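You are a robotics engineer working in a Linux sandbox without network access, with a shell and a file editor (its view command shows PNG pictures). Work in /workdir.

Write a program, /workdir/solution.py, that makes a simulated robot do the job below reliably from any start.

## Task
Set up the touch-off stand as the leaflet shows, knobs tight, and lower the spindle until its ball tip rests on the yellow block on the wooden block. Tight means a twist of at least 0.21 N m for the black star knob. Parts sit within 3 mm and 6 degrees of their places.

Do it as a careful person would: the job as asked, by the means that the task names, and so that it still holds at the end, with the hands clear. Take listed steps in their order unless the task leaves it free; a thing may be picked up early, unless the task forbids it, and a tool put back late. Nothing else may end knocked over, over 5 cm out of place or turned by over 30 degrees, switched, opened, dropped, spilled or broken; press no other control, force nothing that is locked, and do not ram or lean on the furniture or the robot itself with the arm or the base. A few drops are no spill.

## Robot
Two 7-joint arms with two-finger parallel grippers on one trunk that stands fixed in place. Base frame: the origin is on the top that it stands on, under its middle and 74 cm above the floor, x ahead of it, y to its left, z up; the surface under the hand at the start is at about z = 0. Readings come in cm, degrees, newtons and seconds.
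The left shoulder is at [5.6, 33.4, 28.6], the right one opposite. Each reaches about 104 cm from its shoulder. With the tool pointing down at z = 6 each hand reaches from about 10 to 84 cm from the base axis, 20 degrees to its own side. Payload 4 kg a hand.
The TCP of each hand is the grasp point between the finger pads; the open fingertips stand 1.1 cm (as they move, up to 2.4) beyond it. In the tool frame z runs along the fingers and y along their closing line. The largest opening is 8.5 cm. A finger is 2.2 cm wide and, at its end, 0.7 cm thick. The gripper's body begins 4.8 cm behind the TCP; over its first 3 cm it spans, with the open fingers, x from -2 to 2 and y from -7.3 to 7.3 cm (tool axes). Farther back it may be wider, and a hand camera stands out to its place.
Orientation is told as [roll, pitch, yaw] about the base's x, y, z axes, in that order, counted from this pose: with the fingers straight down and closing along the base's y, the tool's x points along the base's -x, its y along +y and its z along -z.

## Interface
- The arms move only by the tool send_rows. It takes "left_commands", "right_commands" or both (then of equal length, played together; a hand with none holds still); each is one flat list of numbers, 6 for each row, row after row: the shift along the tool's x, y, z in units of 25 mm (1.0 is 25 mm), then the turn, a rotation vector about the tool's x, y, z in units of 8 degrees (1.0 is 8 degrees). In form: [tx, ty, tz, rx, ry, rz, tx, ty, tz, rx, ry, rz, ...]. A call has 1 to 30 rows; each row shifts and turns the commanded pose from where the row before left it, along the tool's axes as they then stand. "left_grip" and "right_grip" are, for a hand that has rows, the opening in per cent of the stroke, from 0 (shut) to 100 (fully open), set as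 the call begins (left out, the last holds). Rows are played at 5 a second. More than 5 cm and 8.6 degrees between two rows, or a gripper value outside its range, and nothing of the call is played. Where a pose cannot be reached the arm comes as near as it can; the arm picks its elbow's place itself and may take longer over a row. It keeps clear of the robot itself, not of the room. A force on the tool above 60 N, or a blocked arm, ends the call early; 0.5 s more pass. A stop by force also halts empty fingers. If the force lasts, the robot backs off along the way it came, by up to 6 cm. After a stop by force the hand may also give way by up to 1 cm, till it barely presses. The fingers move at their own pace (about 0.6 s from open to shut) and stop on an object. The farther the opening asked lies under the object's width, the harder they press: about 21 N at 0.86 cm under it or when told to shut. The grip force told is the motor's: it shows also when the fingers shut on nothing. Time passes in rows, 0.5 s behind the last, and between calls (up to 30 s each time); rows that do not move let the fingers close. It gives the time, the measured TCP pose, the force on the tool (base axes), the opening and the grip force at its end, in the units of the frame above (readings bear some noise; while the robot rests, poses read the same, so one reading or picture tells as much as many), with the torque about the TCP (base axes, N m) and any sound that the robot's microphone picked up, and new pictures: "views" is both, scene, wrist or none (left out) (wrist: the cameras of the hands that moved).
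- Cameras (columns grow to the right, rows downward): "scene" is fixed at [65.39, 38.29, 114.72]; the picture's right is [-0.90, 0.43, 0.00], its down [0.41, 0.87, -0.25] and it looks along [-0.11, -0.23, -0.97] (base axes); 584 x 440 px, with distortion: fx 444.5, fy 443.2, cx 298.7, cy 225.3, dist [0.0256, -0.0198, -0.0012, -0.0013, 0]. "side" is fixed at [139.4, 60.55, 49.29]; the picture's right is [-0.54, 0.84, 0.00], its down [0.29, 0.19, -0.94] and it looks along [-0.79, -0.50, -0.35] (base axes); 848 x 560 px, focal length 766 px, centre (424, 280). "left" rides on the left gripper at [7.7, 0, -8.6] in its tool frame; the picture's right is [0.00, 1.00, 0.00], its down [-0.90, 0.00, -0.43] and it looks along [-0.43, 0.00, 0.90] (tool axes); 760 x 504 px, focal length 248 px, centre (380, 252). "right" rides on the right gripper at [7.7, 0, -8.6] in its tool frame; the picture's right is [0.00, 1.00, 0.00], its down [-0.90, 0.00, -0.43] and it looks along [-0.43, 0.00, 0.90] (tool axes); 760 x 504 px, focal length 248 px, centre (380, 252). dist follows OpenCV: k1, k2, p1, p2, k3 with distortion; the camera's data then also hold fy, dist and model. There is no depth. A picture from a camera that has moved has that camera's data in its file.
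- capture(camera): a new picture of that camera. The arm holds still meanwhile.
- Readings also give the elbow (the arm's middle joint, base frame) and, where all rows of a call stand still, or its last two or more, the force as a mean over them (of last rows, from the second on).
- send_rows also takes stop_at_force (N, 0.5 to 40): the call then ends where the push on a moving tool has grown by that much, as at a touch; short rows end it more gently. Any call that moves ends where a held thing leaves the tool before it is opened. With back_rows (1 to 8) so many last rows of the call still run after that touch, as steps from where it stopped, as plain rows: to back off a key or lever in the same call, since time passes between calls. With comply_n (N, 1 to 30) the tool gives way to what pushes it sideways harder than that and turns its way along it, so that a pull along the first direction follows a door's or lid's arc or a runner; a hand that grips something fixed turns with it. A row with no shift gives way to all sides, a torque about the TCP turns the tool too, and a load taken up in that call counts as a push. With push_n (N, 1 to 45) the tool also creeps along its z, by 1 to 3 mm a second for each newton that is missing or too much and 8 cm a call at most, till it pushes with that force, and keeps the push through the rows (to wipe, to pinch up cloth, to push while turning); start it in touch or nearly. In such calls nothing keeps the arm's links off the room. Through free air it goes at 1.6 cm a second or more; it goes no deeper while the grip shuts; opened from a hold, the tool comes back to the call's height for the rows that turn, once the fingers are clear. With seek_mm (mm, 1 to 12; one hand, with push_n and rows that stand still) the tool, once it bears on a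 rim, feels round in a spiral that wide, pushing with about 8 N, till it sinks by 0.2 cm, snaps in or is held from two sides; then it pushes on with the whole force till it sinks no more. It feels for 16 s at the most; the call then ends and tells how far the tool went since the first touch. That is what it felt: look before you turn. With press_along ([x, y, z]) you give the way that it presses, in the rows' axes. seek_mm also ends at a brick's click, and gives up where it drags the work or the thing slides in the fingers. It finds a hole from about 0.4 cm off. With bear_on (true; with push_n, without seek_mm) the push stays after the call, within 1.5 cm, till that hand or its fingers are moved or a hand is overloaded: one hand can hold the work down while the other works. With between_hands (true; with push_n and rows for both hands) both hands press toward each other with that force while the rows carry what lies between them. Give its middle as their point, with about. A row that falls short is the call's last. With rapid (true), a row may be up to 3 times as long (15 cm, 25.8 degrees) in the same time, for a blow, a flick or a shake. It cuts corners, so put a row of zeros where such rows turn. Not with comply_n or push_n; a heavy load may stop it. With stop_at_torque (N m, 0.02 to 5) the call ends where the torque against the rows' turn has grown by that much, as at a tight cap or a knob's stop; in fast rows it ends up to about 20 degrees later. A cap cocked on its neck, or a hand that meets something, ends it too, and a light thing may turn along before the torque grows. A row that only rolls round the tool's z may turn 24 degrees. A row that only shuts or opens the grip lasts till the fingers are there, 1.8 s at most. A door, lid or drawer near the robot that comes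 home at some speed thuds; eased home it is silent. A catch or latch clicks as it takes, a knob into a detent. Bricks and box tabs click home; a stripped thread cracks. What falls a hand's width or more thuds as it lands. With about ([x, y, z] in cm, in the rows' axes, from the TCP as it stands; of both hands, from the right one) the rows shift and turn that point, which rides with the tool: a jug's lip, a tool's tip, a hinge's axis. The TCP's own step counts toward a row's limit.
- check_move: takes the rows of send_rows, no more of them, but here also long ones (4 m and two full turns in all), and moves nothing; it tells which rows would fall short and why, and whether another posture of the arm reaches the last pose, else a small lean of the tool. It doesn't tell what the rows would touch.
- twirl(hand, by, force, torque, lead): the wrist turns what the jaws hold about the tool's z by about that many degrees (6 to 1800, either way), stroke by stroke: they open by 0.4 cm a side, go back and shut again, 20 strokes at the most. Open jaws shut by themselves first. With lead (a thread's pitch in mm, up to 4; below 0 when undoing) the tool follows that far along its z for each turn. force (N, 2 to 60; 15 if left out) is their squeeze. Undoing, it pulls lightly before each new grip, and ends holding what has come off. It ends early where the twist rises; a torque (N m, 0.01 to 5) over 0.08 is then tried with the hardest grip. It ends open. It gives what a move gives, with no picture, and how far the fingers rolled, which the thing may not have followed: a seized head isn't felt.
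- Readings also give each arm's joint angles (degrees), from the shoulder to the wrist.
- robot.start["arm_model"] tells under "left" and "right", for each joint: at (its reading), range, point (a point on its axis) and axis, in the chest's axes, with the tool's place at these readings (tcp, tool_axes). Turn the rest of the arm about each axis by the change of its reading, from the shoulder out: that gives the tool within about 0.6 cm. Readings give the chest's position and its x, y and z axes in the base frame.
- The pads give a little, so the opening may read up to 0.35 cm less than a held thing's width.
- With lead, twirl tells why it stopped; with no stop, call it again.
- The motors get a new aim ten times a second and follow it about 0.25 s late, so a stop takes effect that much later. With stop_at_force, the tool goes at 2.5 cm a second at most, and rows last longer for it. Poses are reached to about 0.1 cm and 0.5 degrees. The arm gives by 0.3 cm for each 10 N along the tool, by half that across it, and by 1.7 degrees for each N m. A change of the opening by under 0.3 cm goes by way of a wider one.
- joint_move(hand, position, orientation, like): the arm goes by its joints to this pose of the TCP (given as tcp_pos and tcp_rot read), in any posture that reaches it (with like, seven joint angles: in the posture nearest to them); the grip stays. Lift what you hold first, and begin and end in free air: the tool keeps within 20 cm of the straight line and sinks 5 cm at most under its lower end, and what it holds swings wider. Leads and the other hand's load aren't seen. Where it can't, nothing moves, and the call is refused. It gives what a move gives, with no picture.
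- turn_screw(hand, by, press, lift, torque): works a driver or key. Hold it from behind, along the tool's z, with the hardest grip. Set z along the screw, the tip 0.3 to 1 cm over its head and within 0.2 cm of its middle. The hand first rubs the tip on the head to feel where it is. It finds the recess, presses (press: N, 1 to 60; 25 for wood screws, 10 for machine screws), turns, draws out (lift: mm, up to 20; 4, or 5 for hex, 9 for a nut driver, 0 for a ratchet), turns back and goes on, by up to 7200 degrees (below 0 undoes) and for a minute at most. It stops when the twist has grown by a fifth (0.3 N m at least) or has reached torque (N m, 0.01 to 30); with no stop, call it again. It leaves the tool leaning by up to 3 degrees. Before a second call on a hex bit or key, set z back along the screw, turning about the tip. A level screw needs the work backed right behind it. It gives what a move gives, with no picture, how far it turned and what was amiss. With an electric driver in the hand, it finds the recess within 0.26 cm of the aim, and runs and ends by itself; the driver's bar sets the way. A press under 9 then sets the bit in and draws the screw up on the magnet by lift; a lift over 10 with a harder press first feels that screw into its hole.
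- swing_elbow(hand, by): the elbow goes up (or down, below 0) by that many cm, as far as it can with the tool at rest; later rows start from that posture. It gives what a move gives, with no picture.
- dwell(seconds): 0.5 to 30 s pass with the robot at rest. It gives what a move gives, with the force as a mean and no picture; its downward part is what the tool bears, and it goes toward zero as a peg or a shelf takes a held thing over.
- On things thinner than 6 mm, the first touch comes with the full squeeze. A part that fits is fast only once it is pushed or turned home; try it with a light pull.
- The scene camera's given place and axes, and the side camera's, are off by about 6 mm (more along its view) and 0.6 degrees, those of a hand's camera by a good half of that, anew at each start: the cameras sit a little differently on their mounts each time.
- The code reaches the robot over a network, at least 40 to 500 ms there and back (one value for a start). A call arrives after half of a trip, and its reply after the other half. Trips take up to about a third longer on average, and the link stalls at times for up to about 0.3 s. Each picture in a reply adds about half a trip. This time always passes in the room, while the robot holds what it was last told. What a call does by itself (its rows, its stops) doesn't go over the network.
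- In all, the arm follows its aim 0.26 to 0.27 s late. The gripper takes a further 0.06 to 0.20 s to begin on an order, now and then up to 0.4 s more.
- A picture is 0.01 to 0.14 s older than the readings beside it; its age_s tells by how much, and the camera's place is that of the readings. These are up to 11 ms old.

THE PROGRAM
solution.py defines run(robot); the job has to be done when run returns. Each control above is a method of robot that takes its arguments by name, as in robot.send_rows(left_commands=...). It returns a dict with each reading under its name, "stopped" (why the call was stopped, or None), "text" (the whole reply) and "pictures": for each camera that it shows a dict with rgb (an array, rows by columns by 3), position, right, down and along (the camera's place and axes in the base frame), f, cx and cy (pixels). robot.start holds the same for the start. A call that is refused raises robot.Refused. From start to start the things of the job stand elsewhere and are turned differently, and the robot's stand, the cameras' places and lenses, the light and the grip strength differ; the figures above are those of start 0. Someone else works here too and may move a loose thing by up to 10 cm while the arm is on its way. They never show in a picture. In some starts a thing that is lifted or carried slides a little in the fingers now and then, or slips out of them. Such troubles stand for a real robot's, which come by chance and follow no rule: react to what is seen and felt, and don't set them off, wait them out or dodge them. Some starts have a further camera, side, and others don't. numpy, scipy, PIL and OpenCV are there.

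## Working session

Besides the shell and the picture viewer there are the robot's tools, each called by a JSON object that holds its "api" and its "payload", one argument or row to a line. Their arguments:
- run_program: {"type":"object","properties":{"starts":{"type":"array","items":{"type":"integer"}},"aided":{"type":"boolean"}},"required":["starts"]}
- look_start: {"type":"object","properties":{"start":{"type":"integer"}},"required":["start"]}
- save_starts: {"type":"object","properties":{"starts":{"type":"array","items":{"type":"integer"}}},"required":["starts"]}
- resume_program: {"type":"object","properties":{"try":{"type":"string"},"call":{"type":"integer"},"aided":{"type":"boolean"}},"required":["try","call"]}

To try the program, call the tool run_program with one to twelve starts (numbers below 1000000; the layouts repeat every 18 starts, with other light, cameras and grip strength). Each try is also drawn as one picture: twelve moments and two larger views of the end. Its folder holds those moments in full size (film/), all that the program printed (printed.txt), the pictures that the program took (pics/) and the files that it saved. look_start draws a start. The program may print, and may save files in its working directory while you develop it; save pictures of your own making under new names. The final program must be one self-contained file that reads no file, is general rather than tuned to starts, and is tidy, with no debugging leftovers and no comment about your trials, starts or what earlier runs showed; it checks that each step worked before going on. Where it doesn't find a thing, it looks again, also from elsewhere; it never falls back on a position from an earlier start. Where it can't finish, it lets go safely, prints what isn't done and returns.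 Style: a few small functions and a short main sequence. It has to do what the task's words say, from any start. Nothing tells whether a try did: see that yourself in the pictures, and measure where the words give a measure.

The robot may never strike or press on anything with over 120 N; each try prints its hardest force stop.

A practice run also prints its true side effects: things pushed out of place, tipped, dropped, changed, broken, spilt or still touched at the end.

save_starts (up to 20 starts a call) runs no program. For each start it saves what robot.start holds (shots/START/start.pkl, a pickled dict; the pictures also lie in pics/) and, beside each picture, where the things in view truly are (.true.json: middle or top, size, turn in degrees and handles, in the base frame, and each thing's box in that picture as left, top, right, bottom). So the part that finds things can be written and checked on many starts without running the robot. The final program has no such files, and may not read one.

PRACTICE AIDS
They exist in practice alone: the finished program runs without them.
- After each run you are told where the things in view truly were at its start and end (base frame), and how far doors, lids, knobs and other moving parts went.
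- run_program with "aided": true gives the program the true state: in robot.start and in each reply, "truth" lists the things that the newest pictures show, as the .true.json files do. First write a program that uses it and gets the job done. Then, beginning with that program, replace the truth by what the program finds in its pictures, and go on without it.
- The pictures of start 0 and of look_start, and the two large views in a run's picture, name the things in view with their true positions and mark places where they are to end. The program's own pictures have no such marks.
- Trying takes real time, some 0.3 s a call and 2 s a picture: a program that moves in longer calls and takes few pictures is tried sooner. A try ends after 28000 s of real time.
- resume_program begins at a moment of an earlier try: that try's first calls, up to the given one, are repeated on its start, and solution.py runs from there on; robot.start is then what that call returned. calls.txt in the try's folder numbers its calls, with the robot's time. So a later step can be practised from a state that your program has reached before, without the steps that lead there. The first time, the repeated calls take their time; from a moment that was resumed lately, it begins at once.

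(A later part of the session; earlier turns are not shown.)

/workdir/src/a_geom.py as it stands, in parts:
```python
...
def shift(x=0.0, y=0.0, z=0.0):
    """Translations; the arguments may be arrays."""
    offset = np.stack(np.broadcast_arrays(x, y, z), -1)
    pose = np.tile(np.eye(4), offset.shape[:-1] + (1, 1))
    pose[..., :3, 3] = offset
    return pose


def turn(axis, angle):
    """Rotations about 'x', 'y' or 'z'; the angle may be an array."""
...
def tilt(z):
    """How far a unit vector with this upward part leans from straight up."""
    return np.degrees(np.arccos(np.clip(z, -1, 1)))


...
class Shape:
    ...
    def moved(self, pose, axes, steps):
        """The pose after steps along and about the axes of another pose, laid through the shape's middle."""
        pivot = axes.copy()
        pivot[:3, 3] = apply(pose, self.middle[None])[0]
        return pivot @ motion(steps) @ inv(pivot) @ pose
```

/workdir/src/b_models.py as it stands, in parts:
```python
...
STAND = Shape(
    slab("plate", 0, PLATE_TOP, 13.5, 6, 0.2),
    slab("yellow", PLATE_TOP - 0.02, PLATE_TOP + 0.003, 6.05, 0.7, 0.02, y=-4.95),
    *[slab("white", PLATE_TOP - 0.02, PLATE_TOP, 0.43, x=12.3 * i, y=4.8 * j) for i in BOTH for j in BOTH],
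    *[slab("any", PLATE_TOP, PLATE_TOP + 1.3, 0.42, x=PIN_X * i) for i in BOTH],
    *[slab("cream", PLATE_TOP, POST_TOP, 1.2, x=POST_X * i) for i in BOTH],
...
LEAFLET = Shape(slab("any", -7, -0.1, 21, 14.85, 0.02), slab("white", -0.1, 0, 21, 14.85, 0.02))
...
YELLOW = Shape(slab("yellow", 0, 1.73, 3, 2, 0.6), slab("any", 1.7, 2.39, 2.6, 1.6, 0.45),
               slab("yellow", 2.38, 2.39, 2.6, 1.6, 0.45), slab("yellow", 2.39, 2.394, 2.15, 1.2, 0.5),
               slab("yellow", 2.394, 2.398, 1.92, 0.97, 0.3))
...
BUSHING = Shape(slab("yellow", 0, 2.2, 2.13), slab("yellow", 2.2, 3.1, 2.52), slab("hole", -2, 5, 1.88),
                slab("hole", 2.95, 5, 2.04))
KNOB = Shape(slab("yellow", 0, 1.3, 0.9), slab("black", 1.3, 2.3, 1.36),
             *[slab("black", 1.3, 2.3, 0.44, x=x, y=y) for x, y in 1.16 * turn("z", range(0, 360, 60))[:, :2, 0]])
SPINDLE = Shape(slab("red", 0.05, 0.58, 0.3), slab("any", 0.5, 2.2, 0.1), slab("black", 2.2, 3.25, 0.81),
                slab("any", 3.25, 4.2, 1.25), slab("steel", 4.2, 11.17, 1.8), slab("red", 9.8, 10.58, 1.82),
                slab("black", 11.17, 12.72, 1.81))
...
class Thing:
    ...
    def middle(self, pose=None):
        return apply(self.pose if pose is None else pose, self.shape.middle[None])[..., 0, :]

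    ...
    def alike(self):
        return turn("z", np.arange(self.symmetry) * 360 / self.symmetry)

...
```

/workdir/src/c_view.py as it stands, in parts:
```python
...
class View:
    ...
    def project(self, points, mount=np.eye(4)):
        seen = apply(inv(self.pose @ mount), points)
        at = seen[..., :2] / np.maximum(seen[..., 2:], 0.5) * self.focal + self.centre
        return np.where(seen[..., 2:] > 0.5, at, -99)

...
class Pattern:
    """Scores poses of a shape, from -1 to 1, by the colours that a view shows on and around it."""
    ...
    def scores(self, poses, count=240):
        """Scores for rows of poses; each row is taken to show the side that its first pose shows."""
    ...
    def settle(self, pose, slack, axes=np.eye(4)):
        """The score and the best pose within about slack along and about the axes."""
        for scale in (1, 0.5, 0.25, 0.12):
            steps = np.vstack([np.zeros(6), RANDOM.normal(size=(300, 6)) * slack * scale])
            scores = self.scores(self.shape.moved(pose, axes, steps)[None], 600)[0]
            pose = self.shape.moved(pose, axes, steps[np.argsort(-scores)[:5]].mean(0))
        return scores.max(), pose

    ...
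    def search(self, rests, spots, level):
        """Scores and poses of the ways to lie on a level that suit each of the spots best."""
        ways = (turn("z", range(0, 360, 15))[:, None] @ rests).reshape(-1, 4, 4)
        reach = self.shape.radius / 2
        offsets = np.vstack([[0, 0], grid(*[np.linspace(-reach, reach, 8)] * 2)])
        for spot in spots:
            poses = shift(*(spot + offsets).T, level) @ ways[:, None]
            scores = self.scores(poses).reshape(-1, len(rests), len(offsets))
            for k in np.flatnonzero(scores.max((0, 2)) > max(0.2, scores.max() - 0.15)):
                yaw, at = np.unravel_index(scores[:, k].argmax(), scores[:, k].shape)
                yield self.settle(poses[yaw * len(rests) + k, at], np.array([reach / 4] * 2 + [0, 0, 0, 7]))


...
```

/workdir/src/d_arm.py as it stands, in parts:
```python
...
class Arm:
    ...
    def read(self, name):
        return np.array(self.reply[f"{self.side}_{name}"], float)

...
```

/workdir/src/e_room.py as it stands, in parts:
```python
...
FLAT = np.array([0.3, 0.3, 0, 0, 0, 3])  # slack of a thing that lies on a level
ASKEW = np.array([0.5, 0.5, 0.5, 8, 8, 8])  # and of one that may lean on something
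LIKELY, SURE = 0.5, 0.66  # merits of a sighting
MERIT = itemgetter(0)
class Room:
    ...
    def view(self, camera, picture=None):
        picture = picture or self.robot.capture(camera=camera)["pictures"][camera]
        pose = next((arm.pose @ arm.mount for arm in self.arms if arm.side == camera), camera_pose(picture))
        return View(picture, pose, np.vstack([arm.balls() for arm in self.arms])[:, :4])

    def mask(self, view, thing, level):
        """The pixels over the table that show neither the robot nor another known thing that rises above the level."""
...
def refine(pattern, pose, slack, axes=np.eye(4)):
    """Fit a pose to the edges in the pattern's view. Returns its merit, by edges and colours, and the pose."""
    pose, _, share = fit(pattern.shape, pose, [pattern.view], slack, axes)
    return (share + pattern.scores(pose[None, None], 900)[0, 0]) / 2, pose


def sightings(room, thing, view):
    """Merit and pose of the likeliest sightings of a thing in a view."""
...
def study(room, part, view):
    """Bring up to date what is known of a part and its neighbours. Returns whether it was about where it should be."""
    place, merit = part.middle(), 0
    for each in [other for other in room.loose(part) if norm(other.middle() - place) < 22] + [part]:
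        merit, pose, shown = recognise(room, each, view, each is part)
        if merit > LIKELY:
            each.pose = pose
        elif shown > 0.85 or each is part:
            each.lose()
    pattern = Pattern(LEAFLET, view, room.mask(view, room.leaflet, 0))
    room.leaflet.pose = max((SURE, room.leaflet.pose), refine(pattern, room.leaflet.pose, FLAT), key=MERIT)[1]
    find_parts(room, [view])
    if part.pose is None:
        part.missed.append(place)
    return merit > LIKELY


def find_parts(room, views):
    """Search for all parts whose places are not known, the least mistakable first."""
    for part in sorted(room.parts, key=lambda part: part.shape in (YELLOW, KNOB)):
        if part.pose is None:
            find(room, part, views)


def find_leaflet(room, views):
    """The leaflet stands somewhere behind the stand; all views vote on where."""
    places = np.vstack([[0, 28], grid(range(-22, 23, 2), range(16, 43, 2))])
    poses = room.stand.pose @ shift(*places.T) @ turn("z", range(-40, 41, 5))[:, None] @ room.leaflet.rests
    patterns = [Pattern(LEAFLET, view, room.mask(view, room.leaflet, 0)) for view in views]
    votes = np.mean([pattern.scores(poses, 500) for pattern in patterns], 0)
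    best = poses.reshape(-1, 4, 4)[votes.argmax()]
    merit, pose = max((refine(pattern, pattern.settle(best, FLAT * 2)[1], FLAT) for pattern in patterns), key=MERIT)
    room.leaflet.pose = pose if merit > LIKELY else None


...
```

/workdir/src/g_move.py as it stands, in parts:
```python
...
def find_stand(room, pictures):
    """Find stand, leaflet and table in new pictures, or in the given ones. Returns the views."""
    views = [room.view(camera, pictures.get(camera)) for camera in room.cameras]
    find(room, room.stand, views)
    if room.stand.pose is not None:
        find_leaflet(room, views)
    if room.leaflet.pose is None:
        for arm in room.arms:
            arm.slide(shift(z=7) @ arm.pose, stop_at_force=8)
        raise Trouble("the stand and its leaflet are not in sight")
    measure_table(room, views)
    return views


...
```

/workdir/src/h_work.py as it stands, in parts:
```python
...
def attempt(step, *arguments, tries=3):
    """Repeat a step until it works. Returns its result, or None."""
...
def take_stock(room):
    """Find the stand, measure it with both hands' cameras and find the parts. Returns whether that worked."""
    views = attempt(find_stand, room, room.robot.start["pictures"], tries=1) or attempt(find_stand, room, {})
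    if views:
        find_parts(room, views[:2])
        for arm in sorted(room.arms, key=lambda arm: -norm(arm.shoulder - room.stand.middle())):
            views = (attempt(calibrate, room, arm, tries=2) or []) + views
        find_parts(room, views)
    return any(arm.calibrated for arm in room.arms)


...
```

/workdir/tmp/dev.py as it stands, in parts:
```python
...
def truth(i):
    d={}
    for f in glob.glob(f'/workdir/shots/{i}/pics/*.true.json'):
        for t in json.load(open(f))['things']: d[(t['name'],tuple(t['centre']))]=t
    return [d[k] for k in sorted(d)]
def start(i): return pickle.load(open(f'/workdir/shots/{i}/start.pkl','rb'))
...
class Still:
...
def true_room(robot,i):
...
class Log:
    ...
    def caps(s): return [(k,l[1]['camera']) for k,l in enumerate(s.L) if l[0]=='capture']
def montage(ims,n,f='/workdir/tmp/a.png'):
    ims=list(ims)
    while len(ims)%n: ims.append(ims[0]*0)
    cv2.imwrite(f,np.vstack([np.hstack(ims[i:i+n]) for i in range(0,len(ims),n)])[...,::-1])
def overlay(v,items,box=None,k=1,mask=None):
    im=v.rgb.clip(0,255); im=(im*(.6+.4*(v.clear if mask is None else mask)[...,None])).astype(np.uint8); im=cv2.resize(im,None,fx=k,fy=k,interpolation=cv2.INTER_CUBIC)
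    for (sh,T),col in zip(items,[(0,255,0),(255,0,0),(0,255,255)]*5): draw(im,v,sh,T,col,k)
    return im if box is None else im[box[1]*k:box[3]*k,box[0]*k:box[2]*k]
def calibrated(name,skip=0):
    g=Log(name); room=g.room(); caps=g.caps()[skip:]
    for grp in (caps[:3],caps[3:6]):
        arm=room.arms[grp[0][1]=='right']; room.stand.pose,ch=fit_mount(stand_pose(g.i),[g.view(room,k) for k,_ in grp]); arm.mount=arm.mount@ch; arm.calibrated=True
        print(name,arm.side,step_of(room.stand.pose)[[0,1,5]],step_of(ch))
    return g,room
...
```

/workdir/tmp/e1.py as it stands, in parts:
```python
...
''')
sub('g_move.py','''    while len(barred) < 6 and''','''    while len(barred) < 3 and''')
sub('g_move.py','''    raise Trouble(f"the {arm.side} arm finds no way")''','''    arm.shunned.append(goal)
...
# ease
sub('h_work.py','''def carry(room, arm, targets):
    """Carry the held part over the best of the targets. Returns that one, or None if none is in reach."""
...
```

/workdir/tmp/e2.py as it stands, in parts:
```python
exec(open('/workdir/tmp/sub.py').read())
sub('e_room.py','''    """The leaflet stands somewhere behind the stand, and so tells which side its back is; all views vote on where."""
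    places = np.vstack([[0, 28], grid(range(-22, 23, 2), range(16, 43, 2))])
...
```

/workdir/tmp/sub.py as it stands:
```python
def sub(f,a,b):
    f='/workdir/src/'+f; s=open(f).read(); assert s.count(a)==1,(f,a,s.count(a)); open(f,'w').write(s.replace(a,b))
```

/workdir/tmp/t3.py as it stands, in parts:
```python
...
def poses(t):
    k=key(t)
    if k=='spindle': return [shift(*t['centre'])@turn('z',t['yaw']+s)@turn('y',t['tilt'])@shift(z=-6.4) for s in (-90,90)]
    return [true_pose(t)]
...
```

```bash
cd /workdir; export OMP_NUM_THREADS=1 OPENBLAS_NUM_THREADS=1; cat > tmp/e3.py <<'E'
exec(open('/workdir/tmp/sub.py').read())
sub('e_room.py','''    patterns = [Pattern(LEAFLET, view, room.mask(view, room.leaflet, 0)) for view in views]
    votes = np.mean([pattern.scores(poses, 500) for pattern in patterns], 0)
    best = poses.reshape(-1, 4, 4)[votes.argmax()]
    merit, pose = max((refine(pattern, pattern.settle(best, FLAT * 2)[1], FLAT) for pattern in patterns), key=MERIT)
    room.leaflet.pose = pose if merit > LIKELY else None
''','''    votes = sum(Pattern(LEAFLET, view, room.mask(view, room.leaflet, 0)).scores(poses, 500) for view in views)
    match_leaflet(room, views, poses.reshape(-1, 4, 4)[votes.argmax()], FAINT)


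def match_leaflet(room, views, guess, least):
    """Take the leaflet's pose from the view that shows it best, if that one reaches the least merit."""
    patterns = [Pattern(LEAFLET, view, room.mask(view, room.leaflet, 0)) for view in views]
    found = [refine(pattern, pattern.settle(guess, FLAT * 2)[1], FLAT) for pattern in patterns]
    room.leaflet.pose = max([(least, room.leaflet.pose), *found], key=MERIT)[1]
''')
sub('e_room.py','''    pattern = Pattern(LEAFLET, view, room.mask(view, room.leaflet, 0))
    room.leaflet.pose = max((SURE, room.leaflet.pose), refine(pattern, room.leaflet.pose, FLAT), key=MERIT)[1]
''','''    match_leaflet(room, [view], room.leaflet.pose, SURE)
''')
sub('e_room.py','LIKELY, SURE = 0.5, 0.66','FAINT, LIKELY, SURE = 0.38, 0.5, 0.66')
sub('g_move.py','''    if room.stand.pose is not None:
        find_leaflet(room, views)
''','''    if room.stand.pose is not None:
        patterns = [Pattern(STAND, view, view.clear) for view in views]
        room.stand.pose = max(room.stand.pose @ room.stand.alike(),
                              key=lambda pose: sum(pattern.settle(pose, FLAT * 2)[0] for pattern in patterns))
        find_leaflet(room, views)
''')
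sub('h_work.py','''        find_parts(room, views[:2])
        for arm in sorted(room.arms, key=lambda arm: -norm(arm.shoulder - room.stand.middle())):
            views = (attempt(calibrate, room, arm, tries=2) or []) + views
        find_parts(room, views)
''','''        arms = sorted(room.arms, key=lambda arm: -norm(arm.shoulder - room.stand.middle()))
        close = [view for arm in arms for view in attempt(calibrate, room, arm, tries=2) or []]
        match_leaflet(room, close, room.leaflet.pose, LIKELY)
        find_parts(room, close + views)
''')
E
python3 tmp/e3.py
cat > tmp/t29.py <<'E'
exec(open('/workdir/tmp/dev.py').read())
name,skip=sys.argv[1],int(sys.argv[2])
g,room=calibrated(name,skip); T=room.leaflet.pose; views=[g.view(room,k) for k,_ in g.caps()[skip:skip+6]]
for v in views:
    p=Pattern(LEAFLET,v,room.mask(v,room.leaflet,0)); out=[]
    for d in ((1.2,-1,2),(-1.5,1,-3)):
        m,P=refine(p,p.settle(shift(*d[:2])@LEAFLET.moved(T,np.eye(4),np.array([0,0,0,0,0,d[2]])),FLAT*2)[1],FLAT); out.append((round(float(m),2),(P-T)[:2,[3,0]].T.ravel()))
    print(out)
for a in room.arms: a.reply=g.start
views+=[room.view(c,g.start['pictures'][c]) for c in room.cameras]
for p in room.parts: p.true=p.pose; p.pose=None
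for p in sorted(room.parts, key=lambda part: part.shape in (YELLOW, KNOB)):
    print(p.name,p.middle(p.true))
    for v in views:
        t0=time.time(); s=sorted(sightings(room,p,v),key=MERIT)[-2:]; print('    ',[(round(float(m),2),p.middle(P).round(1).tolist(),round(tilt(P[2,2]))) for m,P in s],round(time.time()-t0,1))
    p.pose=p.true
E
(python3 tmp/t29.py 008_start0 0 > tmp/o1.txt 2>&1 &) ; python3 tmp/t29.py 008_start3 4 > tmp/o2.txt 2>&1; sleep 15; cat tmp/o1.txt tmp/o2.txt
```

```text
008_start0 right [ 49.97   9.5  179.97] [-0.06 -0.18  0.22 -0.01 -0.05 -0.14]
008_start0 left [ 49.98   9.48 179.86] [-0.26  0.46 -0.04 -0.31 -0.14 -0.11]
[(0.77, array([ 0.27,  0.85, -0.  , -0.  ])), (0.53, array([-0.17,  0.95,  0.01,  0.04]))]
[(0.62, array([0.46, 0.6 , 0.01, 0.03])), (0.52, array([0.81, 1.03, 0.01, 0.05]))]
[(0.26, array([1.38, 0.74, 0.05, 0.18])), (0.25, array([-0.93,  1.57,  0.02,  0.11]))]
[(0.35, array([1.69, 0.63, 0.01, 0.05])), (0.32, array([0.17, 2.24, 0.03, 0.13]))]
[(0.15, array([1.1 , 0.97, 0.03, 0.14])), (0.29, array([-1.88,  1.31, -0.01, -0.04]))]
[(0.46, array([0.68, 0.79, 0.02, 0.09])), (0.6, array([0.36, 0.72, 0.01, 0.04]))]
wooden block [66.4 23.   2.1]
     [(0.79, [66.4, 23.0, 2.0], 0), (0.8, [66.4, 23.0, 2.0], 0)] 3.1
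     [] 1.1
     [(0.78, [66.3, 23.0, 2.0], 0), (0.87, [66.4, 23.0, 2.0], 0)] 4.2
     [(0.85, [66.5, 23.0, 2.0], 0), (0.86, [66.5, 23.0, 2.0], 0)] 1.8
     [(0.5, [66.3, 23.0, 2.0], 0), (0.89, [66.5, 23.0, 2.0], 0)] 3.5
     [(0.36, [65.4, 22.3, 2.7], 90), (0.78, [66.5, 23.0, 2.0], 0)] 2.6
     [(0.42, [64.8, 23.2, 2.0], 180), (0.73, [66.5, 23.0, 2.0], 0)] 1.8
     [(0.57, [65.5, 23.1, 2.0], 0), (0.67, [66.5, 22.9, 2.0], 0)] 2.5
     [(0.74, [65.2, 22.8, 2.0], 0)] 1.1
     [(0.84, [65.6, 23.1, 2.0], 0), (0.85, [65.6, 23.1, 2.0], 0)] 3.4
bridge [87.8 -1.   0.8]
     [] 0.6
     [(0.62, [87.8, -1.1, 0.8], 0)] 0.4
     [] 0.0
     [(0.91, [87.8, -1.0, 0.8], 0), (0.92, [87.8, -1.0, 0.8], 0)] 0.8
     [] 0.0
     [(0.88, [87.9, -1.2, 0.8], 0), (0.88, [87.9, -1.2, 0.8], 0)] 0.8
     [(0.76, [87.9, -1.1, 0.8], 0), (0.77, [88.0, -1.1, 0.8], 0)] 0.8
     [(0.9, [87.8, -1.1, 0.8], 0), (0.91, [87.8, -1.1, 0.8], 0)] 0.8
     [(0.86, [86.5, -1.9, 0.8], 0), (0.86, [86.5, -1.9, 0.8], 0)] 0.8
     [(0.96, [87.7, -0.7, 0.8], 0), (0.96, [87.7, -0.7, 0.8], 0)] 0.8
bushing [30.4 -1.8  1.6]
     [(0.64, [87.8, 14.8, 1.5], 0), (0.8, [30.4, -1.8, 1.5], 0)] 2.9
     [(0.51, [30.5, -1.5, 2.4], 80), (0.77, [30.3, -1.8, 1.5], 0)] 2.6
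     [(0.61, [31.2, -1.5, 2.4], 80), (0.78, [30.4, -1.7, 1.5], 0)] 2.3
     [] 0.0
     [(0.54, [30.4, -1.7, 2.4], 80), (0.84, [30.3, -1.8, 1.5], 0)] 2.1
     [(0.34, [86.6, 13.6, 2.4], 80), (0.48, [87.1, 14.2, 1.5], 0)] 2.0
     [(0.67, [88.3, 15.0, 1.5], 0), (0.89, [30.4, -1.7, 1.5], 0)] 2.7
     [(0.68, [88.2, 14.3, 1.5], 0), (0.69, [88.6, 14.6, 1.5], 0)] 2.3
     [(0.51, [27.7, -2.3, 1.5], 180), (0.82, [28.0, -2.0, 1.5], 0)] 3.0
     [(0.87, [29.1, -2.1, 1.5], 0), (0.88, [29.1, -2.0, 1.5], 0)] 3.1
spindle [56.21 -3.81  1.8 ]
     [(0.5, [59.1, -5.6, 1.8], 90)] 0.4
     [(0.75, [56.2, -3.8, 1.8], 90)] 0.5
     [(0.78, [56.2, -3.8, 1.8], 90)] 0.5
     [(0.53, [59.4, -5.7, 1.8], 90)] 0.5
     [(0.72, [56.2, -3.9, 1.8], 90)] 0.5
     [] 0.0
     [(0.5, [59.5, -5.8, 1.8], 90)] 0.5
     [(0.53, [59.8, -5.9, 1.8], 90)] 0.5
     [(0.73, [54.4, -4.4, 1.8], 90)] 0.5
     [(0.63, [54.7, -4.7, 1.8], 90)] 0.5
yellow block [89.2 14.8  1.2]
     [(0.73, [88.6, 14.9, 1.2], 180), (0.91, [89.1, 14.8, 1.2], 0)] 3.4
     [] 1.0
     [] 0.6
     [] 0.0
     [] 0.5
     [(0.31, [87.5, 14.0, 1.2], 180), (0.39, [88.2, 13.9, 1.2], 0)] 2.3
     [(0.72, [88.9, 14.9, 1.2], 180), (0.78, [89.6, 14.6, 1.2], 0)] 3.8
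     [(0.53, [86.7, 13.7, 3.0], 90), (0.72, [89.5, 15.0, 1.2], 0)] 3.8
     [(0.52, [88.3, 13.2, 2.0], 90), (0.71, [88.3, 13.9, 1.2], 0)] 5.1
     [(0.73, [89.3, 15.5, 1.2], 180), (0.96, [88.9, 15.0, 1.2], 0)] 4.0
first knob [21.   17.7   1.15]
     [(0.26, [97.0, -20.6, 1.3], 65), (0.36, [81.6, -29.5, 1.3], 65)] 3.2
     [(0.73, [22.3, 2.2, 1.1], 0), (0.75, [21.0, 17.8, 1.1], 0)] 3.4
     [(0.18, [-5.1, 10.9, 1.3], 65), (0.24, [-6.9, 12.1, 1.3], 65)] 3.6
     [(0.21, [94.0, 24.8, 1.3], 65), (0.27, [93.7, 24.7, 1.4], 90)] 3.4
     [(0.45, [21.6, 2.5, 1.3], 65), (0.74, [22.2, 2.2, 1.1], 0)] 2.6
     [(0.17, [16.1, -26.5, 1.4], 90), (0.25, [20.0, -24.7, 1.3], 65)] 2.7
     [(0.19, [102.1, -7.7, 1.3], 65), (0.19, [101.9, -7.6, 1.4], 90)] 2.7
     [(0.2, [103.0, 32.5, 1.3], 65), (0.37, [102.3, 31.7, 1.1], 0)] 2.8
     [(0.45, [13.7, -28.4, 1.3], 65), (0.61, [14.4, -28.0, 1.1], 0)] 2.9
     [(0.68, [18.8, 17.5, 1.1], 0), (0.71, [20.4, 1.8, 1.1], 0)] 2.8
second knob [22.3   2.2   1.15]
     [(0.27, [97.0, -20.5, 1.3], 65), (0.35, [81.6, -29.6, 1.3], 65)] 2.6
     [(0.42, [21.8, 2.3, 1.3], 65), (0.69, [22.3, 2.2, 1.1], 0)] 4.2
     [(0.18, [-5.1, 10.9, 1.3], 65), (0.2, [-6.7, 11.9, 1.4], 90)] 3.0
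     [(0.18, [94.0, 24.5, 1.3], 65), (0.28, [93.7, 24.8, 1.4], 90)] 3.0
     [(0.46, [21.7, 2.5, 1.3], 65), (0.7, [22.2, 2.2, 1.1], 0)] 2.8
     [(0.17, [16.1, -26.5, 1.4], 90), (0.24, [20.0, -24.7, 1.3], 65)] 3.0
     [(0.18, [102.1, -7.8, 1.3], 65), (0.18, [101.8, -7.6, 1.4], 90)] 2.6
     [(0.2, [102.9, 32.6, 1.3], 65), (0.39, [102.3, 31.7, 1.1], 0)] 2.8
     [(0.48, [13.8, -28.4, 1.3], 65), (0.62, [14.4, -28.0, 1.1], 0)] 2.9
     [(0.45, [58.9, -8.1, 1.3], 65), (0.71, [20.4, 1.8, 1.1], 0)] 3.1
008_start3 left [60.01 -9.5   0.02] [0.21 0.47 0.2  0.1  0.13 0.24]
008_start3 right [60.01 -9.52  0.28] [ 0.14  0.04 -0.21  0.45  0.09 -0.23]
[(0.45, array([ 0.18, -1.29,  0.  , -0.04])), (0.61, array([-1.22, -0.47, -0.  ,  0.01]))]
[(0.48, array([ 0.44, -0.96,  0.  , -0.02])), (0.5, array([-0.55, -0.9 , -0.  ,  0.01]))]
[(0.35, array([ 0.13, -1.54, -0.  , -0.08])), (0.35, array([-2.29, -0.45,  0.  , -0.05]))]
[(0.18, array([ 1.44, -1.65, -0.  ,  0.06])), (0.43, array([-0.24, -0.11,  0.  , -0.01]))]
[(0.66, array([ 0.07, -0.52, -0.  ,  0.01])), (0.52, array([-1.72,  0.25, -0.  ,  0.04]))]
[(0.56, array([-0.58, -0.94,  0.  , -0.04])), (0.69, array([-0.15, -0.13,  0.  , -0.  ]))]
wooden block [ 53.7 -32.7   2.1]
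     [] 1.4
     [(0.88, [53.6, -32.8, 2.0], 0), (0.88, [53.6, -32.8, 2.0], 0)] 3.5
     [(0.43, [54.2, -31.2, 2.7], 90), (0.64, [53.7, -32.9, 2.0], 0)] 3.7
     [(0.76, [53.8, -32.8, 2.0], 0), (0.76, [53.8, -32.8, 2.0], 0)] 4.1
     [(0.61, [53.8, -32.8, 2.0], 180), (0.78, [53.8, -32.8, 2.0], 0)] 2.7
     [(0.88, [53.8, -32.7, 2.0], 0), (0.89, [53.8, -32.7, 2.0], 0)] 3.6
     [(0.83, [53.7, -32.6, 2.0], 0), (0.84, [53.7, -32.6, 2.0], 0)] 3.4
     [(0.62, [53.7, -32.6, 2.0], 180), (0.78, [53.8, -32.6, 2.0], 0)] 2.7
     [(0.73, [53.8, -33.1, 2.0], 0), (0.73, [53.8, -33.1, 2.0], 0)] 2.4
     [(0.56, [53.2, -32.6, 2.0], 180), (0.83, [53.2, -32.5, 2.0], 0)] 4.3
bridge [29.3 -8.9  0.8]
     [(0.9, [29.3, -8.9, 0.8], 0), (0.91, [29.3, -8.9, 0.8], 0)] 0.8
     [(0.74, [29.3, -8.9, 0.8], 0)] 0.3
     [(0.95, [29.4, -8.9, 0.8], 0), (0.95, [29.4, -8.9, 0.8], 0)] 0.7
     [(0.93, [29.3, -9.1, 0.8], 0), (0.93, [29.3, -9.1, 0.8], 0)] 0.7
     [(0.85, [29.3, -9.0, 0.8], 0), (0.85, [29.3, -9.0, 0.8], 0)] 0.7
     [(0.85, [29.3, -9.0, 0.8], 0)] 0.4
     [(0.91, [29.3, -8.9, 0.8], 0), (0.91, [29.3, -8.9, 0.8], 0)] 0.8
     [(0.92, [29.3, -8.9, 0.8], 0), (0.93, [29.3, -8.9, 0.8], 0)] 0.8
     [(0.9, [29.4, -9.2, 0.8], 0), (0.9, [29.4, -9.2, 0.8], 0)] 0.8
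     [(0.93, [29.1, -8.8, 0.8], 0), (0.94, [29.1, -8.8, 0.8], 0)] 0.8
bushing [ 58.6 -24.1   1.6]
     [(0.45, [53.8, 1.3, 2.4], 80), (0.92, [58.7, -24.1, 1.5], 0)] 1.9
     [(0.45, [53.6, 0.8, 2.4], 80), (0.91, [58.6, -24.1, 1.5], 0)] 2.0
     [(0.69, [58.9, -23.1, 2.4], 80), (0.92, [58.7, -24.1, 1.5], 0)] 2.5
     [(0.44, [53.6, 1.4, 2.4], 80), (0.9, [58.7, -24.2, 1.5], 0)] 2.1
     [(0.47, [54.0, 1.1, 2.4], 80), (0.93, [58.7, -24.1, 1.5], 0)] 1.8
     [(0.53, [55.9, 0.4, 2.4], 80), (0.89, [58.7, -24.1, 1.5], 0)] 2.3
     [(0.58, [58.2, -23.9, 2.4], 80), (0.86, [58.6, -24.0, 1.5], 0)] 2.8
     [(0.55, [59.3, -24.0, 1.5], 180), (0.83, [58.7, -24.0, 1.5], 0)] 3.2
     [(0.53, [53.8, 0.8, 2.4], 80), (0.76, [58.8, -24.5, 1.5], 0)] 2.1
     [(0.81, [58.2, -24.0, 1.5], 0), (0.81, [58.2, -24.0, 1.5], 0)] 3.7
spindle [ 68.49 -19.2    1.8 ]
     [(0.84, [68.5, -19.2, 1.8], 90)] 0.5
     [(0.82, [68.5, -19.2, 1.8], 90)] 0.5
     [(0.5, [71.1, -19.6, 1.8], 90)] 0.5
     [(0.8, [68.6, -19.2, 1.8], 90)] 0.5
     [(0.84, [68.6, -19.2, 1.8], 90)] 0.5
     [(0.78, [68.5, -19.2, 1.8], 90)] 0.5
     [] 0.0
     [(0.55, [72.4, -19.4, 1.8], 90)] 0.5
     [(0.74, [68.8, -19.6, 1.8], 90)] 0.4
     [(0.71, [68.1, -19.1, 1.8], 90)] 0.4
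yellow block [54.2  1.3  1.2]
     [(0.67, [54.3, 1.1, 1.2], 180), (0.88, [54.2, 1.3, 1.2], 0)] 2.8
     [(0.66, [54.3, 1.1, 1.2], 180), (0.84, [54.2, 1.3, 1.2], 0)] 2.9
     [(0.66, [54.4, 1.4, 1.2], 180), (0.93, [54.2, 1.3, 1.2], 0)] 2.9
     [(0.71, [54.2, 1.2, 1.2], 180), (0.97, [54.2, 1.3, 1.2], 0)] 2.6
     [(0.76, [54.4, 1.2, 1.2], 180), (0.95, [54.2, 1.3, 1.2], 0)] 3.1
     [(0.74, [54.3, 1.0, 1.2], 180), (0.94, [54.1, 1.3, 1.2], 0)] 2.7
     [(0.76, [53.8, 1.4, 1.2], 180), (0.84, [54.2, 1.3, 1.2], 0)] 3.5
     [(0.82, [53.8, 1.1, 1.2], 180), (0.93, [54.1, 1.4, 1.2], 0)] 2.8
     [(0.64, [54.6, 0.7, 1.2], 180), (0.75, [54.4, 1.2, 1.2], 0)] 4.9
     [(0.6, [52.6, 2.8, 1.2], 0), (0.72, [53.7, 1.4, 1.2], 0)] 4.0
first knob [65.    1.2   1.15]
     [(0.47, [65.1, 1.7, 1.3], 65), (0.83, [65.0, 1.2, 1.1], 0)] 3.8
     [(0.44, [97.0, 0.4, 1.3], 65), (0.78, [96.4, 0.3, 1.1], 0)] 2.9
     [(0.81, [65.1, 1.2, 1.1], 0)] 3.0
     [(0.44, [97.1, 0.5, 1.3], 65), (0.63, [96.3, 0.4, 1.1], 0)] 3.2
     [(0.27, [10.9, -18.1, 1.4], 90), (0.31, [11.1, -17.9, 1.3], 65)] 3.3
     [(0.25, [14.8, 10.6, 1.4], 90), (0.31, [14.6, 10.4, 1.3], 65)] 3.6
     [(0.15, [104.1, -29.8, 1.4], 90), (0.16, [104.1, -30.3, 1.3], 65)] 2.7
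     [(0.14, [101.2, 4.7, 1.3], 65), (0.2, [95.4, 4.9, 1.3], 65)] 2.7
     [(0.7, [96.8, 0.0, 1.1], 0), (0.77, [65.3, 1.0, 1.1], 0)] 2.8
     [(0.22, [-9.7, -36.9, 1.3], 65), (0.7, [64.7, 1.2, 1.1], 0)] 2.9
second knob [96.4   0.3   1.15]
     [(0.25, [90.5, 10.9, 1.3], 65), (0.27, [90.1, 10.2, 1.3], 65)] 3.0
     [(0.3, [27.3, 4.8, 1.3], 65), (0.74, [96.4, 0.3, 1.1], 0)] 3.1
     [] 3.1
     [(0.26, [98.2, -38.8, 1.3], 65), (0.63, [96.3, 0.4, 1.1], 0)] 3.2
     [(0.26, [11.0, -18.1, 1.4], 90), (0.32, [10.9, -18.0, 1.3], 65)] 2.9
     [(0.22, [14.8, 10.5, 1.4], 90), (0.31, [14.6, 10.5, 1.3], 65)] 3.0
     [(0.15, [104.1, -29.8, 1.4], 90), (0.17, [104.1, -30.3, 1.3], 65)] 2.6
     [(0.14, [101.2, 4.7, 1.3], 65), (0.2, [95.4, 4.9, 1.3], 65)] 2.7
     [(0.41, [96.9, 0.4, 1.3], 65), (0.71, [96.8, 0.1, 1.1], 0)] 2.9
     [(0.77, [96.1, 0.2, 1.1], 0)] 2.5
```

```bash
cd /workdir; export OMP_NUM_THREADS=1 OPENBLAS_NUM_THREADS=1; cat > tmp/e4.py <<'E'
exec(open('/workdir/tmp/sub.py').read())
sub('c_view.py','''        ways = (turn("z", range(0, 360, 15))[:, None] @ rests).reshape(-1, 4, 4)
''','''        rests = np.vstack([rests, turn("z", 180) @ rests[abs(rests[:, 2, 2]) < 0.99]])
        ways = (turn("z", range(0, 180, 15))[:, None] @ rests).reshape(-1, 4, 4)
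''')
E
python3 tmp/e4.py
cat > tmp/t30.py <<'E'
exec(open('/workdir/tmp/dev.py').read())
out=[]
for i in map(int,sys.argv[2:]):
    room=true_room(Still(i),i); pics=room.robot.start['pictures']; views=[room.view(c,pics[c]) for c in room.cameras]
    T=[t for t in truth(i) if key(t)!='leaflet']; tp=[p.pose for p in room.parts]
    for p,P in zip(room.parts,tp):
        if p.name=='second knob': continue
        for q,Q in zip(room.parts,tp): q.pose=None if (q.shape is p.shape or {q.shape,p.shape}=={YELLOW,BUSHING}) else Q
        for c,v in zip(room.cameras,views):
            for m,S in sightings(room,p,v):
                q,Q=min(zip(room.parts,tp),key=lambda a:norm(a[0].middle(a[1])-p.middle(S))); d=norm(q.middle(Q)-p.middle(S))
                ang=tilt(Q[:3,2]@S[:3,2])
                kind='true' if q.shape is p.shape and d<3 and ang<30 else 'pose' if q.shape is p.shape and d<6 else q.name if d<4 else 'none'
                out.append((i,p.name,c,kind,float(m),p.middle(S).round().tolist()))
pickle.dump(out,open(f'tmp/s{sys.argv[1]}.pkl','wb'))
E
(timeout 570 python3 tmp/t30.py a $(seq 0 8) > tmp/o1.txt 2>&1 &) ; time timeout 570 python3 tmp/t30.py b $(seq 9 17) > tmp/o2.txt 2>&1; while pgrep -f t30.py >/dev/null; do sleep 2; done; cat tmp/o1.txt tmp/o2.txt; python3 - <<'E'
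import pickle,collections,numpy as np
o=pickle.load(open('/workdir/tmp/sa.pkl','rb'))+pickle.load(open('/workdir/tmp/sb.pkl','rb'))
d=collections.defaultdict(dict)
for i,n,c,k,m,x in o:
    kk=(i,c); 
    if m>d[n,k].get(kk,(0,))[0]: d[n,k][kk]=(m,x)
for (n,k),v in sorted(d.items()):
    ms=np.array([a[0] for a in v.values()])
    print(n,k,len(v),np.quantile(ms,[.1,.5,.9,1]).round(2) if k=='true' else [(a,round(b[0],2),b[1][:2]) for a,b in sorted(v.items(),key=lambda a:-a[1][0])[:5]])
E
```

```text
bridge true 68 [0.8  0.88 0.94 0.97]
bushing none 9 [((3, 'side'), 0.59, [56.0, -2.0]), ((6, 'side'), 0.54, [46.0, -9.0]), ((1, 'left'), 0.4, [48.0, 14.0]), ((15, 'scene'), 0.39, [20.0, 9.0]), ((6, 'scene'), 0.37, [56.0, -15.0])]
bushing pose 22 [((6, 'side'), 0.7, [45.0, -8.0]), ((15, 'side'), 0.7, [35.0, 5.0]), ((4, 'left'), 0.7, [93.0, 4.0]), ((16, 'left'), 0.63, [65.0, -20.0]), ((5, 'right'), 0.62, [64.0, 1.0])]
bushing true 45 [0.74 0.83 0.88 0.89]
bushing yellow block 36 [((0, 'left'), 0.68, [87.0, 15.0]), ((0, 'right'), 0.68, [89.0, 15.0]), ((11, 'side'), 0.68, [7.0, 11.0]), ((5, 'side'), 0.66, [24.0, -33.0]), ((4, 'side'), 0.65, [23.0, 6.0])]
first knob none 39 [((0, 'scene'), 0.66, [14.0, -28.0]), ((14, 'scene'), 0.58, [35.0, -26.0]), ((15, 'left'), 0.49, [64.0, 55.0]), ((7, 'right'), 0.46, [88.0, 25.0]), ((11, 'scene'), 0.46, [-6.0, -28.0])]
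first knob pose 6 [((9, 'side'), 0.57, [27.0, -19.0]), ((10, 'scene'), 0.44, [27.0, 1.0]), ((7, 'scene'), 0.42, [40.0, 0.0]), ((15, 'right'), 0.42, [29.0, -33.0]), ((16, 'right'), 0.26, [93.0, 4.0])]
first knob true 32 [0.6  0.73 0.8  0.82]
spindle first knob 2 [((8, 'side'), 0.56, [66.0, 4.0]), ((8, 'left'), 0.48, [65.0, 6.0])]
spindle pose 42 [((14, 'right'), 0.8, [37.0, -22.0]), ((14, 'scene'), 0.77, [38.0, -22.0]), ((0, 'right'), 0.74, [57.0, -4.0]), ((14, 'left'), 0.73, [37.0, -23.0]), ((1, 'left'), 0.72, [49.0, 7.0])]
spindle true 49 [0.54 0.71 0.79 0.83]
wooden block none 1 [((11, 'left'), 0.32, [27.0, 7.0])]
wooden block pose 22 [((13, 'scene'), 0.67, [22.0, 34.0]), ((6, 'right'), 0.65, [52.0, -22.0]), ((4, 'left'), 0.63, [31.0, -12.0]), ((3, 'right'), 0.62, [54.0, -33.0]), ((5, 'scene'), 0.61, [36.0, -24.0])]
wooden block true 66 [0.64 0.77 0.84 0.88]
yellow block bushing 11 [((4, 'left'), 0.67, [95.0, 4.0]), ((3, 'side'), 0.66, [57.0, -23.0]), ((8, 'right'), 0.65, [95.0, -6.0]), ((5, 'right'), 0.61, [64.0, 2.0]), ((4, 'side'), 0.61, [92.0, 6.0])]
yellow block none 17 [((6, 'side'), 0.6, [45.0, -8.0]), ((12, 'scene'), 0.46, [54.0, 14.0]), ((6, 'scene'), 0.43, [56.0, -14.0]), ((15, 'scene'), 0.43, [21.0, 8.0]), ((1, 'left'), 0.41, [48.0, 13.0])]
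yellow block pose 56 [((2, 'right'), 0.83, [54.0, 21.0]), ((16, 'right'), 0.82, [30.0, -23.0]), ((3, 'right'), 0.82, [54.0, 1.0]), ((17, 'left'), 0.78, [58.0, 26.0]), ((6, 'right'), 0.77, [38.0, -22.0])]
yellow block true 56 [0.71 0.85 0.93 0.96]
real	7m56.288s
user	7m17.770s
sys	0m17.243s
```

```bash
cd /workdir; export OMP_NUM_THREADS=1 OPENBLAS_NUM_THREADS=1; python3 - <<'E'
import pickle,collections,numpy as np
o=pickle.load(open('/workdir/tmp/sa.pkl','rb'))+pickle.load(open('/workdir/tmp/sb.pkl','rb'))
d=collections.defaultdict(dict)
for i,n,c,k,m,x in o:
    if k in('true','pose'): d[n,i,c][k]=max(m,d[n,i,c].get(k,0))
for k,v in d.items():
    if v.get('pose',0)>max(.5,v.get('true',0)-.05): print(k,{a:round(b,2) for a,b in v.items()})
E
cat > tmp/t31.py <<'E'
exec(open('/workdir/tmp/dev.py').read())
ims=[]
def show(v,room,T):
    p=room.parts[6]; pat=Pattern(SPINDLE,v,v.clear); c=v.project(p.middle(T)[None])[0].astype(int)
    if not(70<c[0]<690 and 70<c[1]<434): return
    m,P=refine(pat,pat.settle(T,FLAT)[1],FLAT); res=[]
    for z in (6.4,7,8,9,10.2):
        F=T@shift(z=z)@turn('x',180)@shift(z=-z); m2,Q=refine(pat,pat.settle(F,FLAT*2)[1],FLAT); res.append((round(m2,2),round(pat.scores(Q[None,None],900)[0,0],2)))
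    print(round(m,2),round(pat.scores(P[None,None],900)[0,0],2),np.array(max(res)))
    box=(c[0]-60,c[1]-60,c[0]+60,c[1]+60); ims.append(overlay(v,[(SPINDLE,P)],box,3))
    L=v.likeness; im=np.dstack([np.maximum(L['red'],L['steel']*.5),np.maximum(L['table'],L['steel']*.5),np.maximum(L['black'],L['steel']*.5)])*255
    ims.append(cv2.resize(im[box[1]:box[3],box[0]:box[2]].astype(np.uint8),None,fx=3,fy=3,interpolation=cv2.INTER_NEAREST))
for name,skip in (('008_start0',0),('008_start3',4)):
    g,room=calibrated(name,skip)
    for k,_ in g.caps()[skip:skip+3]: show(g.view(room,k),room,room.parts[6].pose)
for i,c in ((14,'right'),(0,'right'),(1,'left')):
    room=true_room(Still(i),i); show(room.view(c,room.robot.start['pictures'][c]),room,room.parts[6].pose)
montage(ims,4)
E
python3 tmp/t31.py
```

```text
('spindle', 0, 'left') {'true': 0.53, 'pose': 0.71}
('spindle', 0, 'right') {'pose': 0.74}
('spindle', 0, 'scene') {'pose': 0.72}
('spindle', 0, 'side') {'pose': 0.63}
('spindle', 1, 'left') {'pose': 0.72}
('spindle', 1, 'right') {'true': 0.51, 'pose': 0.72}
('spindle', 1, 'scene') {'pose': 0.53}
('yellow block', 3, 'side') {'pose': 0.59}
('spindle', 3, 'right') {'pose': 0.54}
('yellow block', 4, 'scene') {'pose': 0.68, 'true': 0.67}
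('yellow block', 4, 'side') {'pose': 0.77}
('yellow block', 5, 'scene') {'pose': 0.68, 'true': 0.65}
('bushing', 6, 'side') {'true': 0.67, 'pose': 0.7}
('yellow block', 7, 'left') {'pose': 0.68, 'true': 0.72}
('yellow block', 7, 'right') {'true': 0.66, 'pose': 0.66}
('spindle', 7, 'side') {'true': 0.63, 'pose': 0.59}
('first knob', 9, 'side') {'pose': 0.57}
('yellow block', 13, 'scene') {'pose': 0.52}
('spindle', 14, 'left') {'true': 0.44, 'pose': 0.73}
('spindle', 14, 'right') {'pose': 0.8}
('spindle', 14, 'scene') {'true': 0.54, 'pose': 0.77}
('spindle', 14, 'side') {'true': 0.37, 'pose': 0.62}
('yellow block', 16, 'scene') {'pose': 0.75, 'true': 0.71}
('spindle', 16, 'side') {'true': 0.47, 'pose': 0.53}
008_start0 right [ 49.97   9.5  179.97] [-0.06 -0.18  0.22 -0.01 -0.05 -0.14]
008_start0 left [ 49.98   9.48 179.86] [-0.26  0.46 -0.04 -0.31 -0.14 -0.11]
0.42 0.35 [0.75 0.71]
0.38 0.33 [0.74 0.73]
0.34 0.34 [0.78 0.82]
008_start3 left [60.01 -9.5   0.02] [0.21 0.47 0.2  0.1  0.14 0.24]
008_start3 right [60.01 -9.52  0.19] [ 0.15  0.04 -0.21  0.45  0.05 -0.15]
0.84 0.78 [0.58 0.57]
0.82 0.76 [0.59 0.55]
0.73 0.65 [0.5  0.49]
0.42 0.41 [0.72 0.6 ]
0.36 0.32 [0.74 0.7 ]
0.4 0.29 [0.72 0.7 ]
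```

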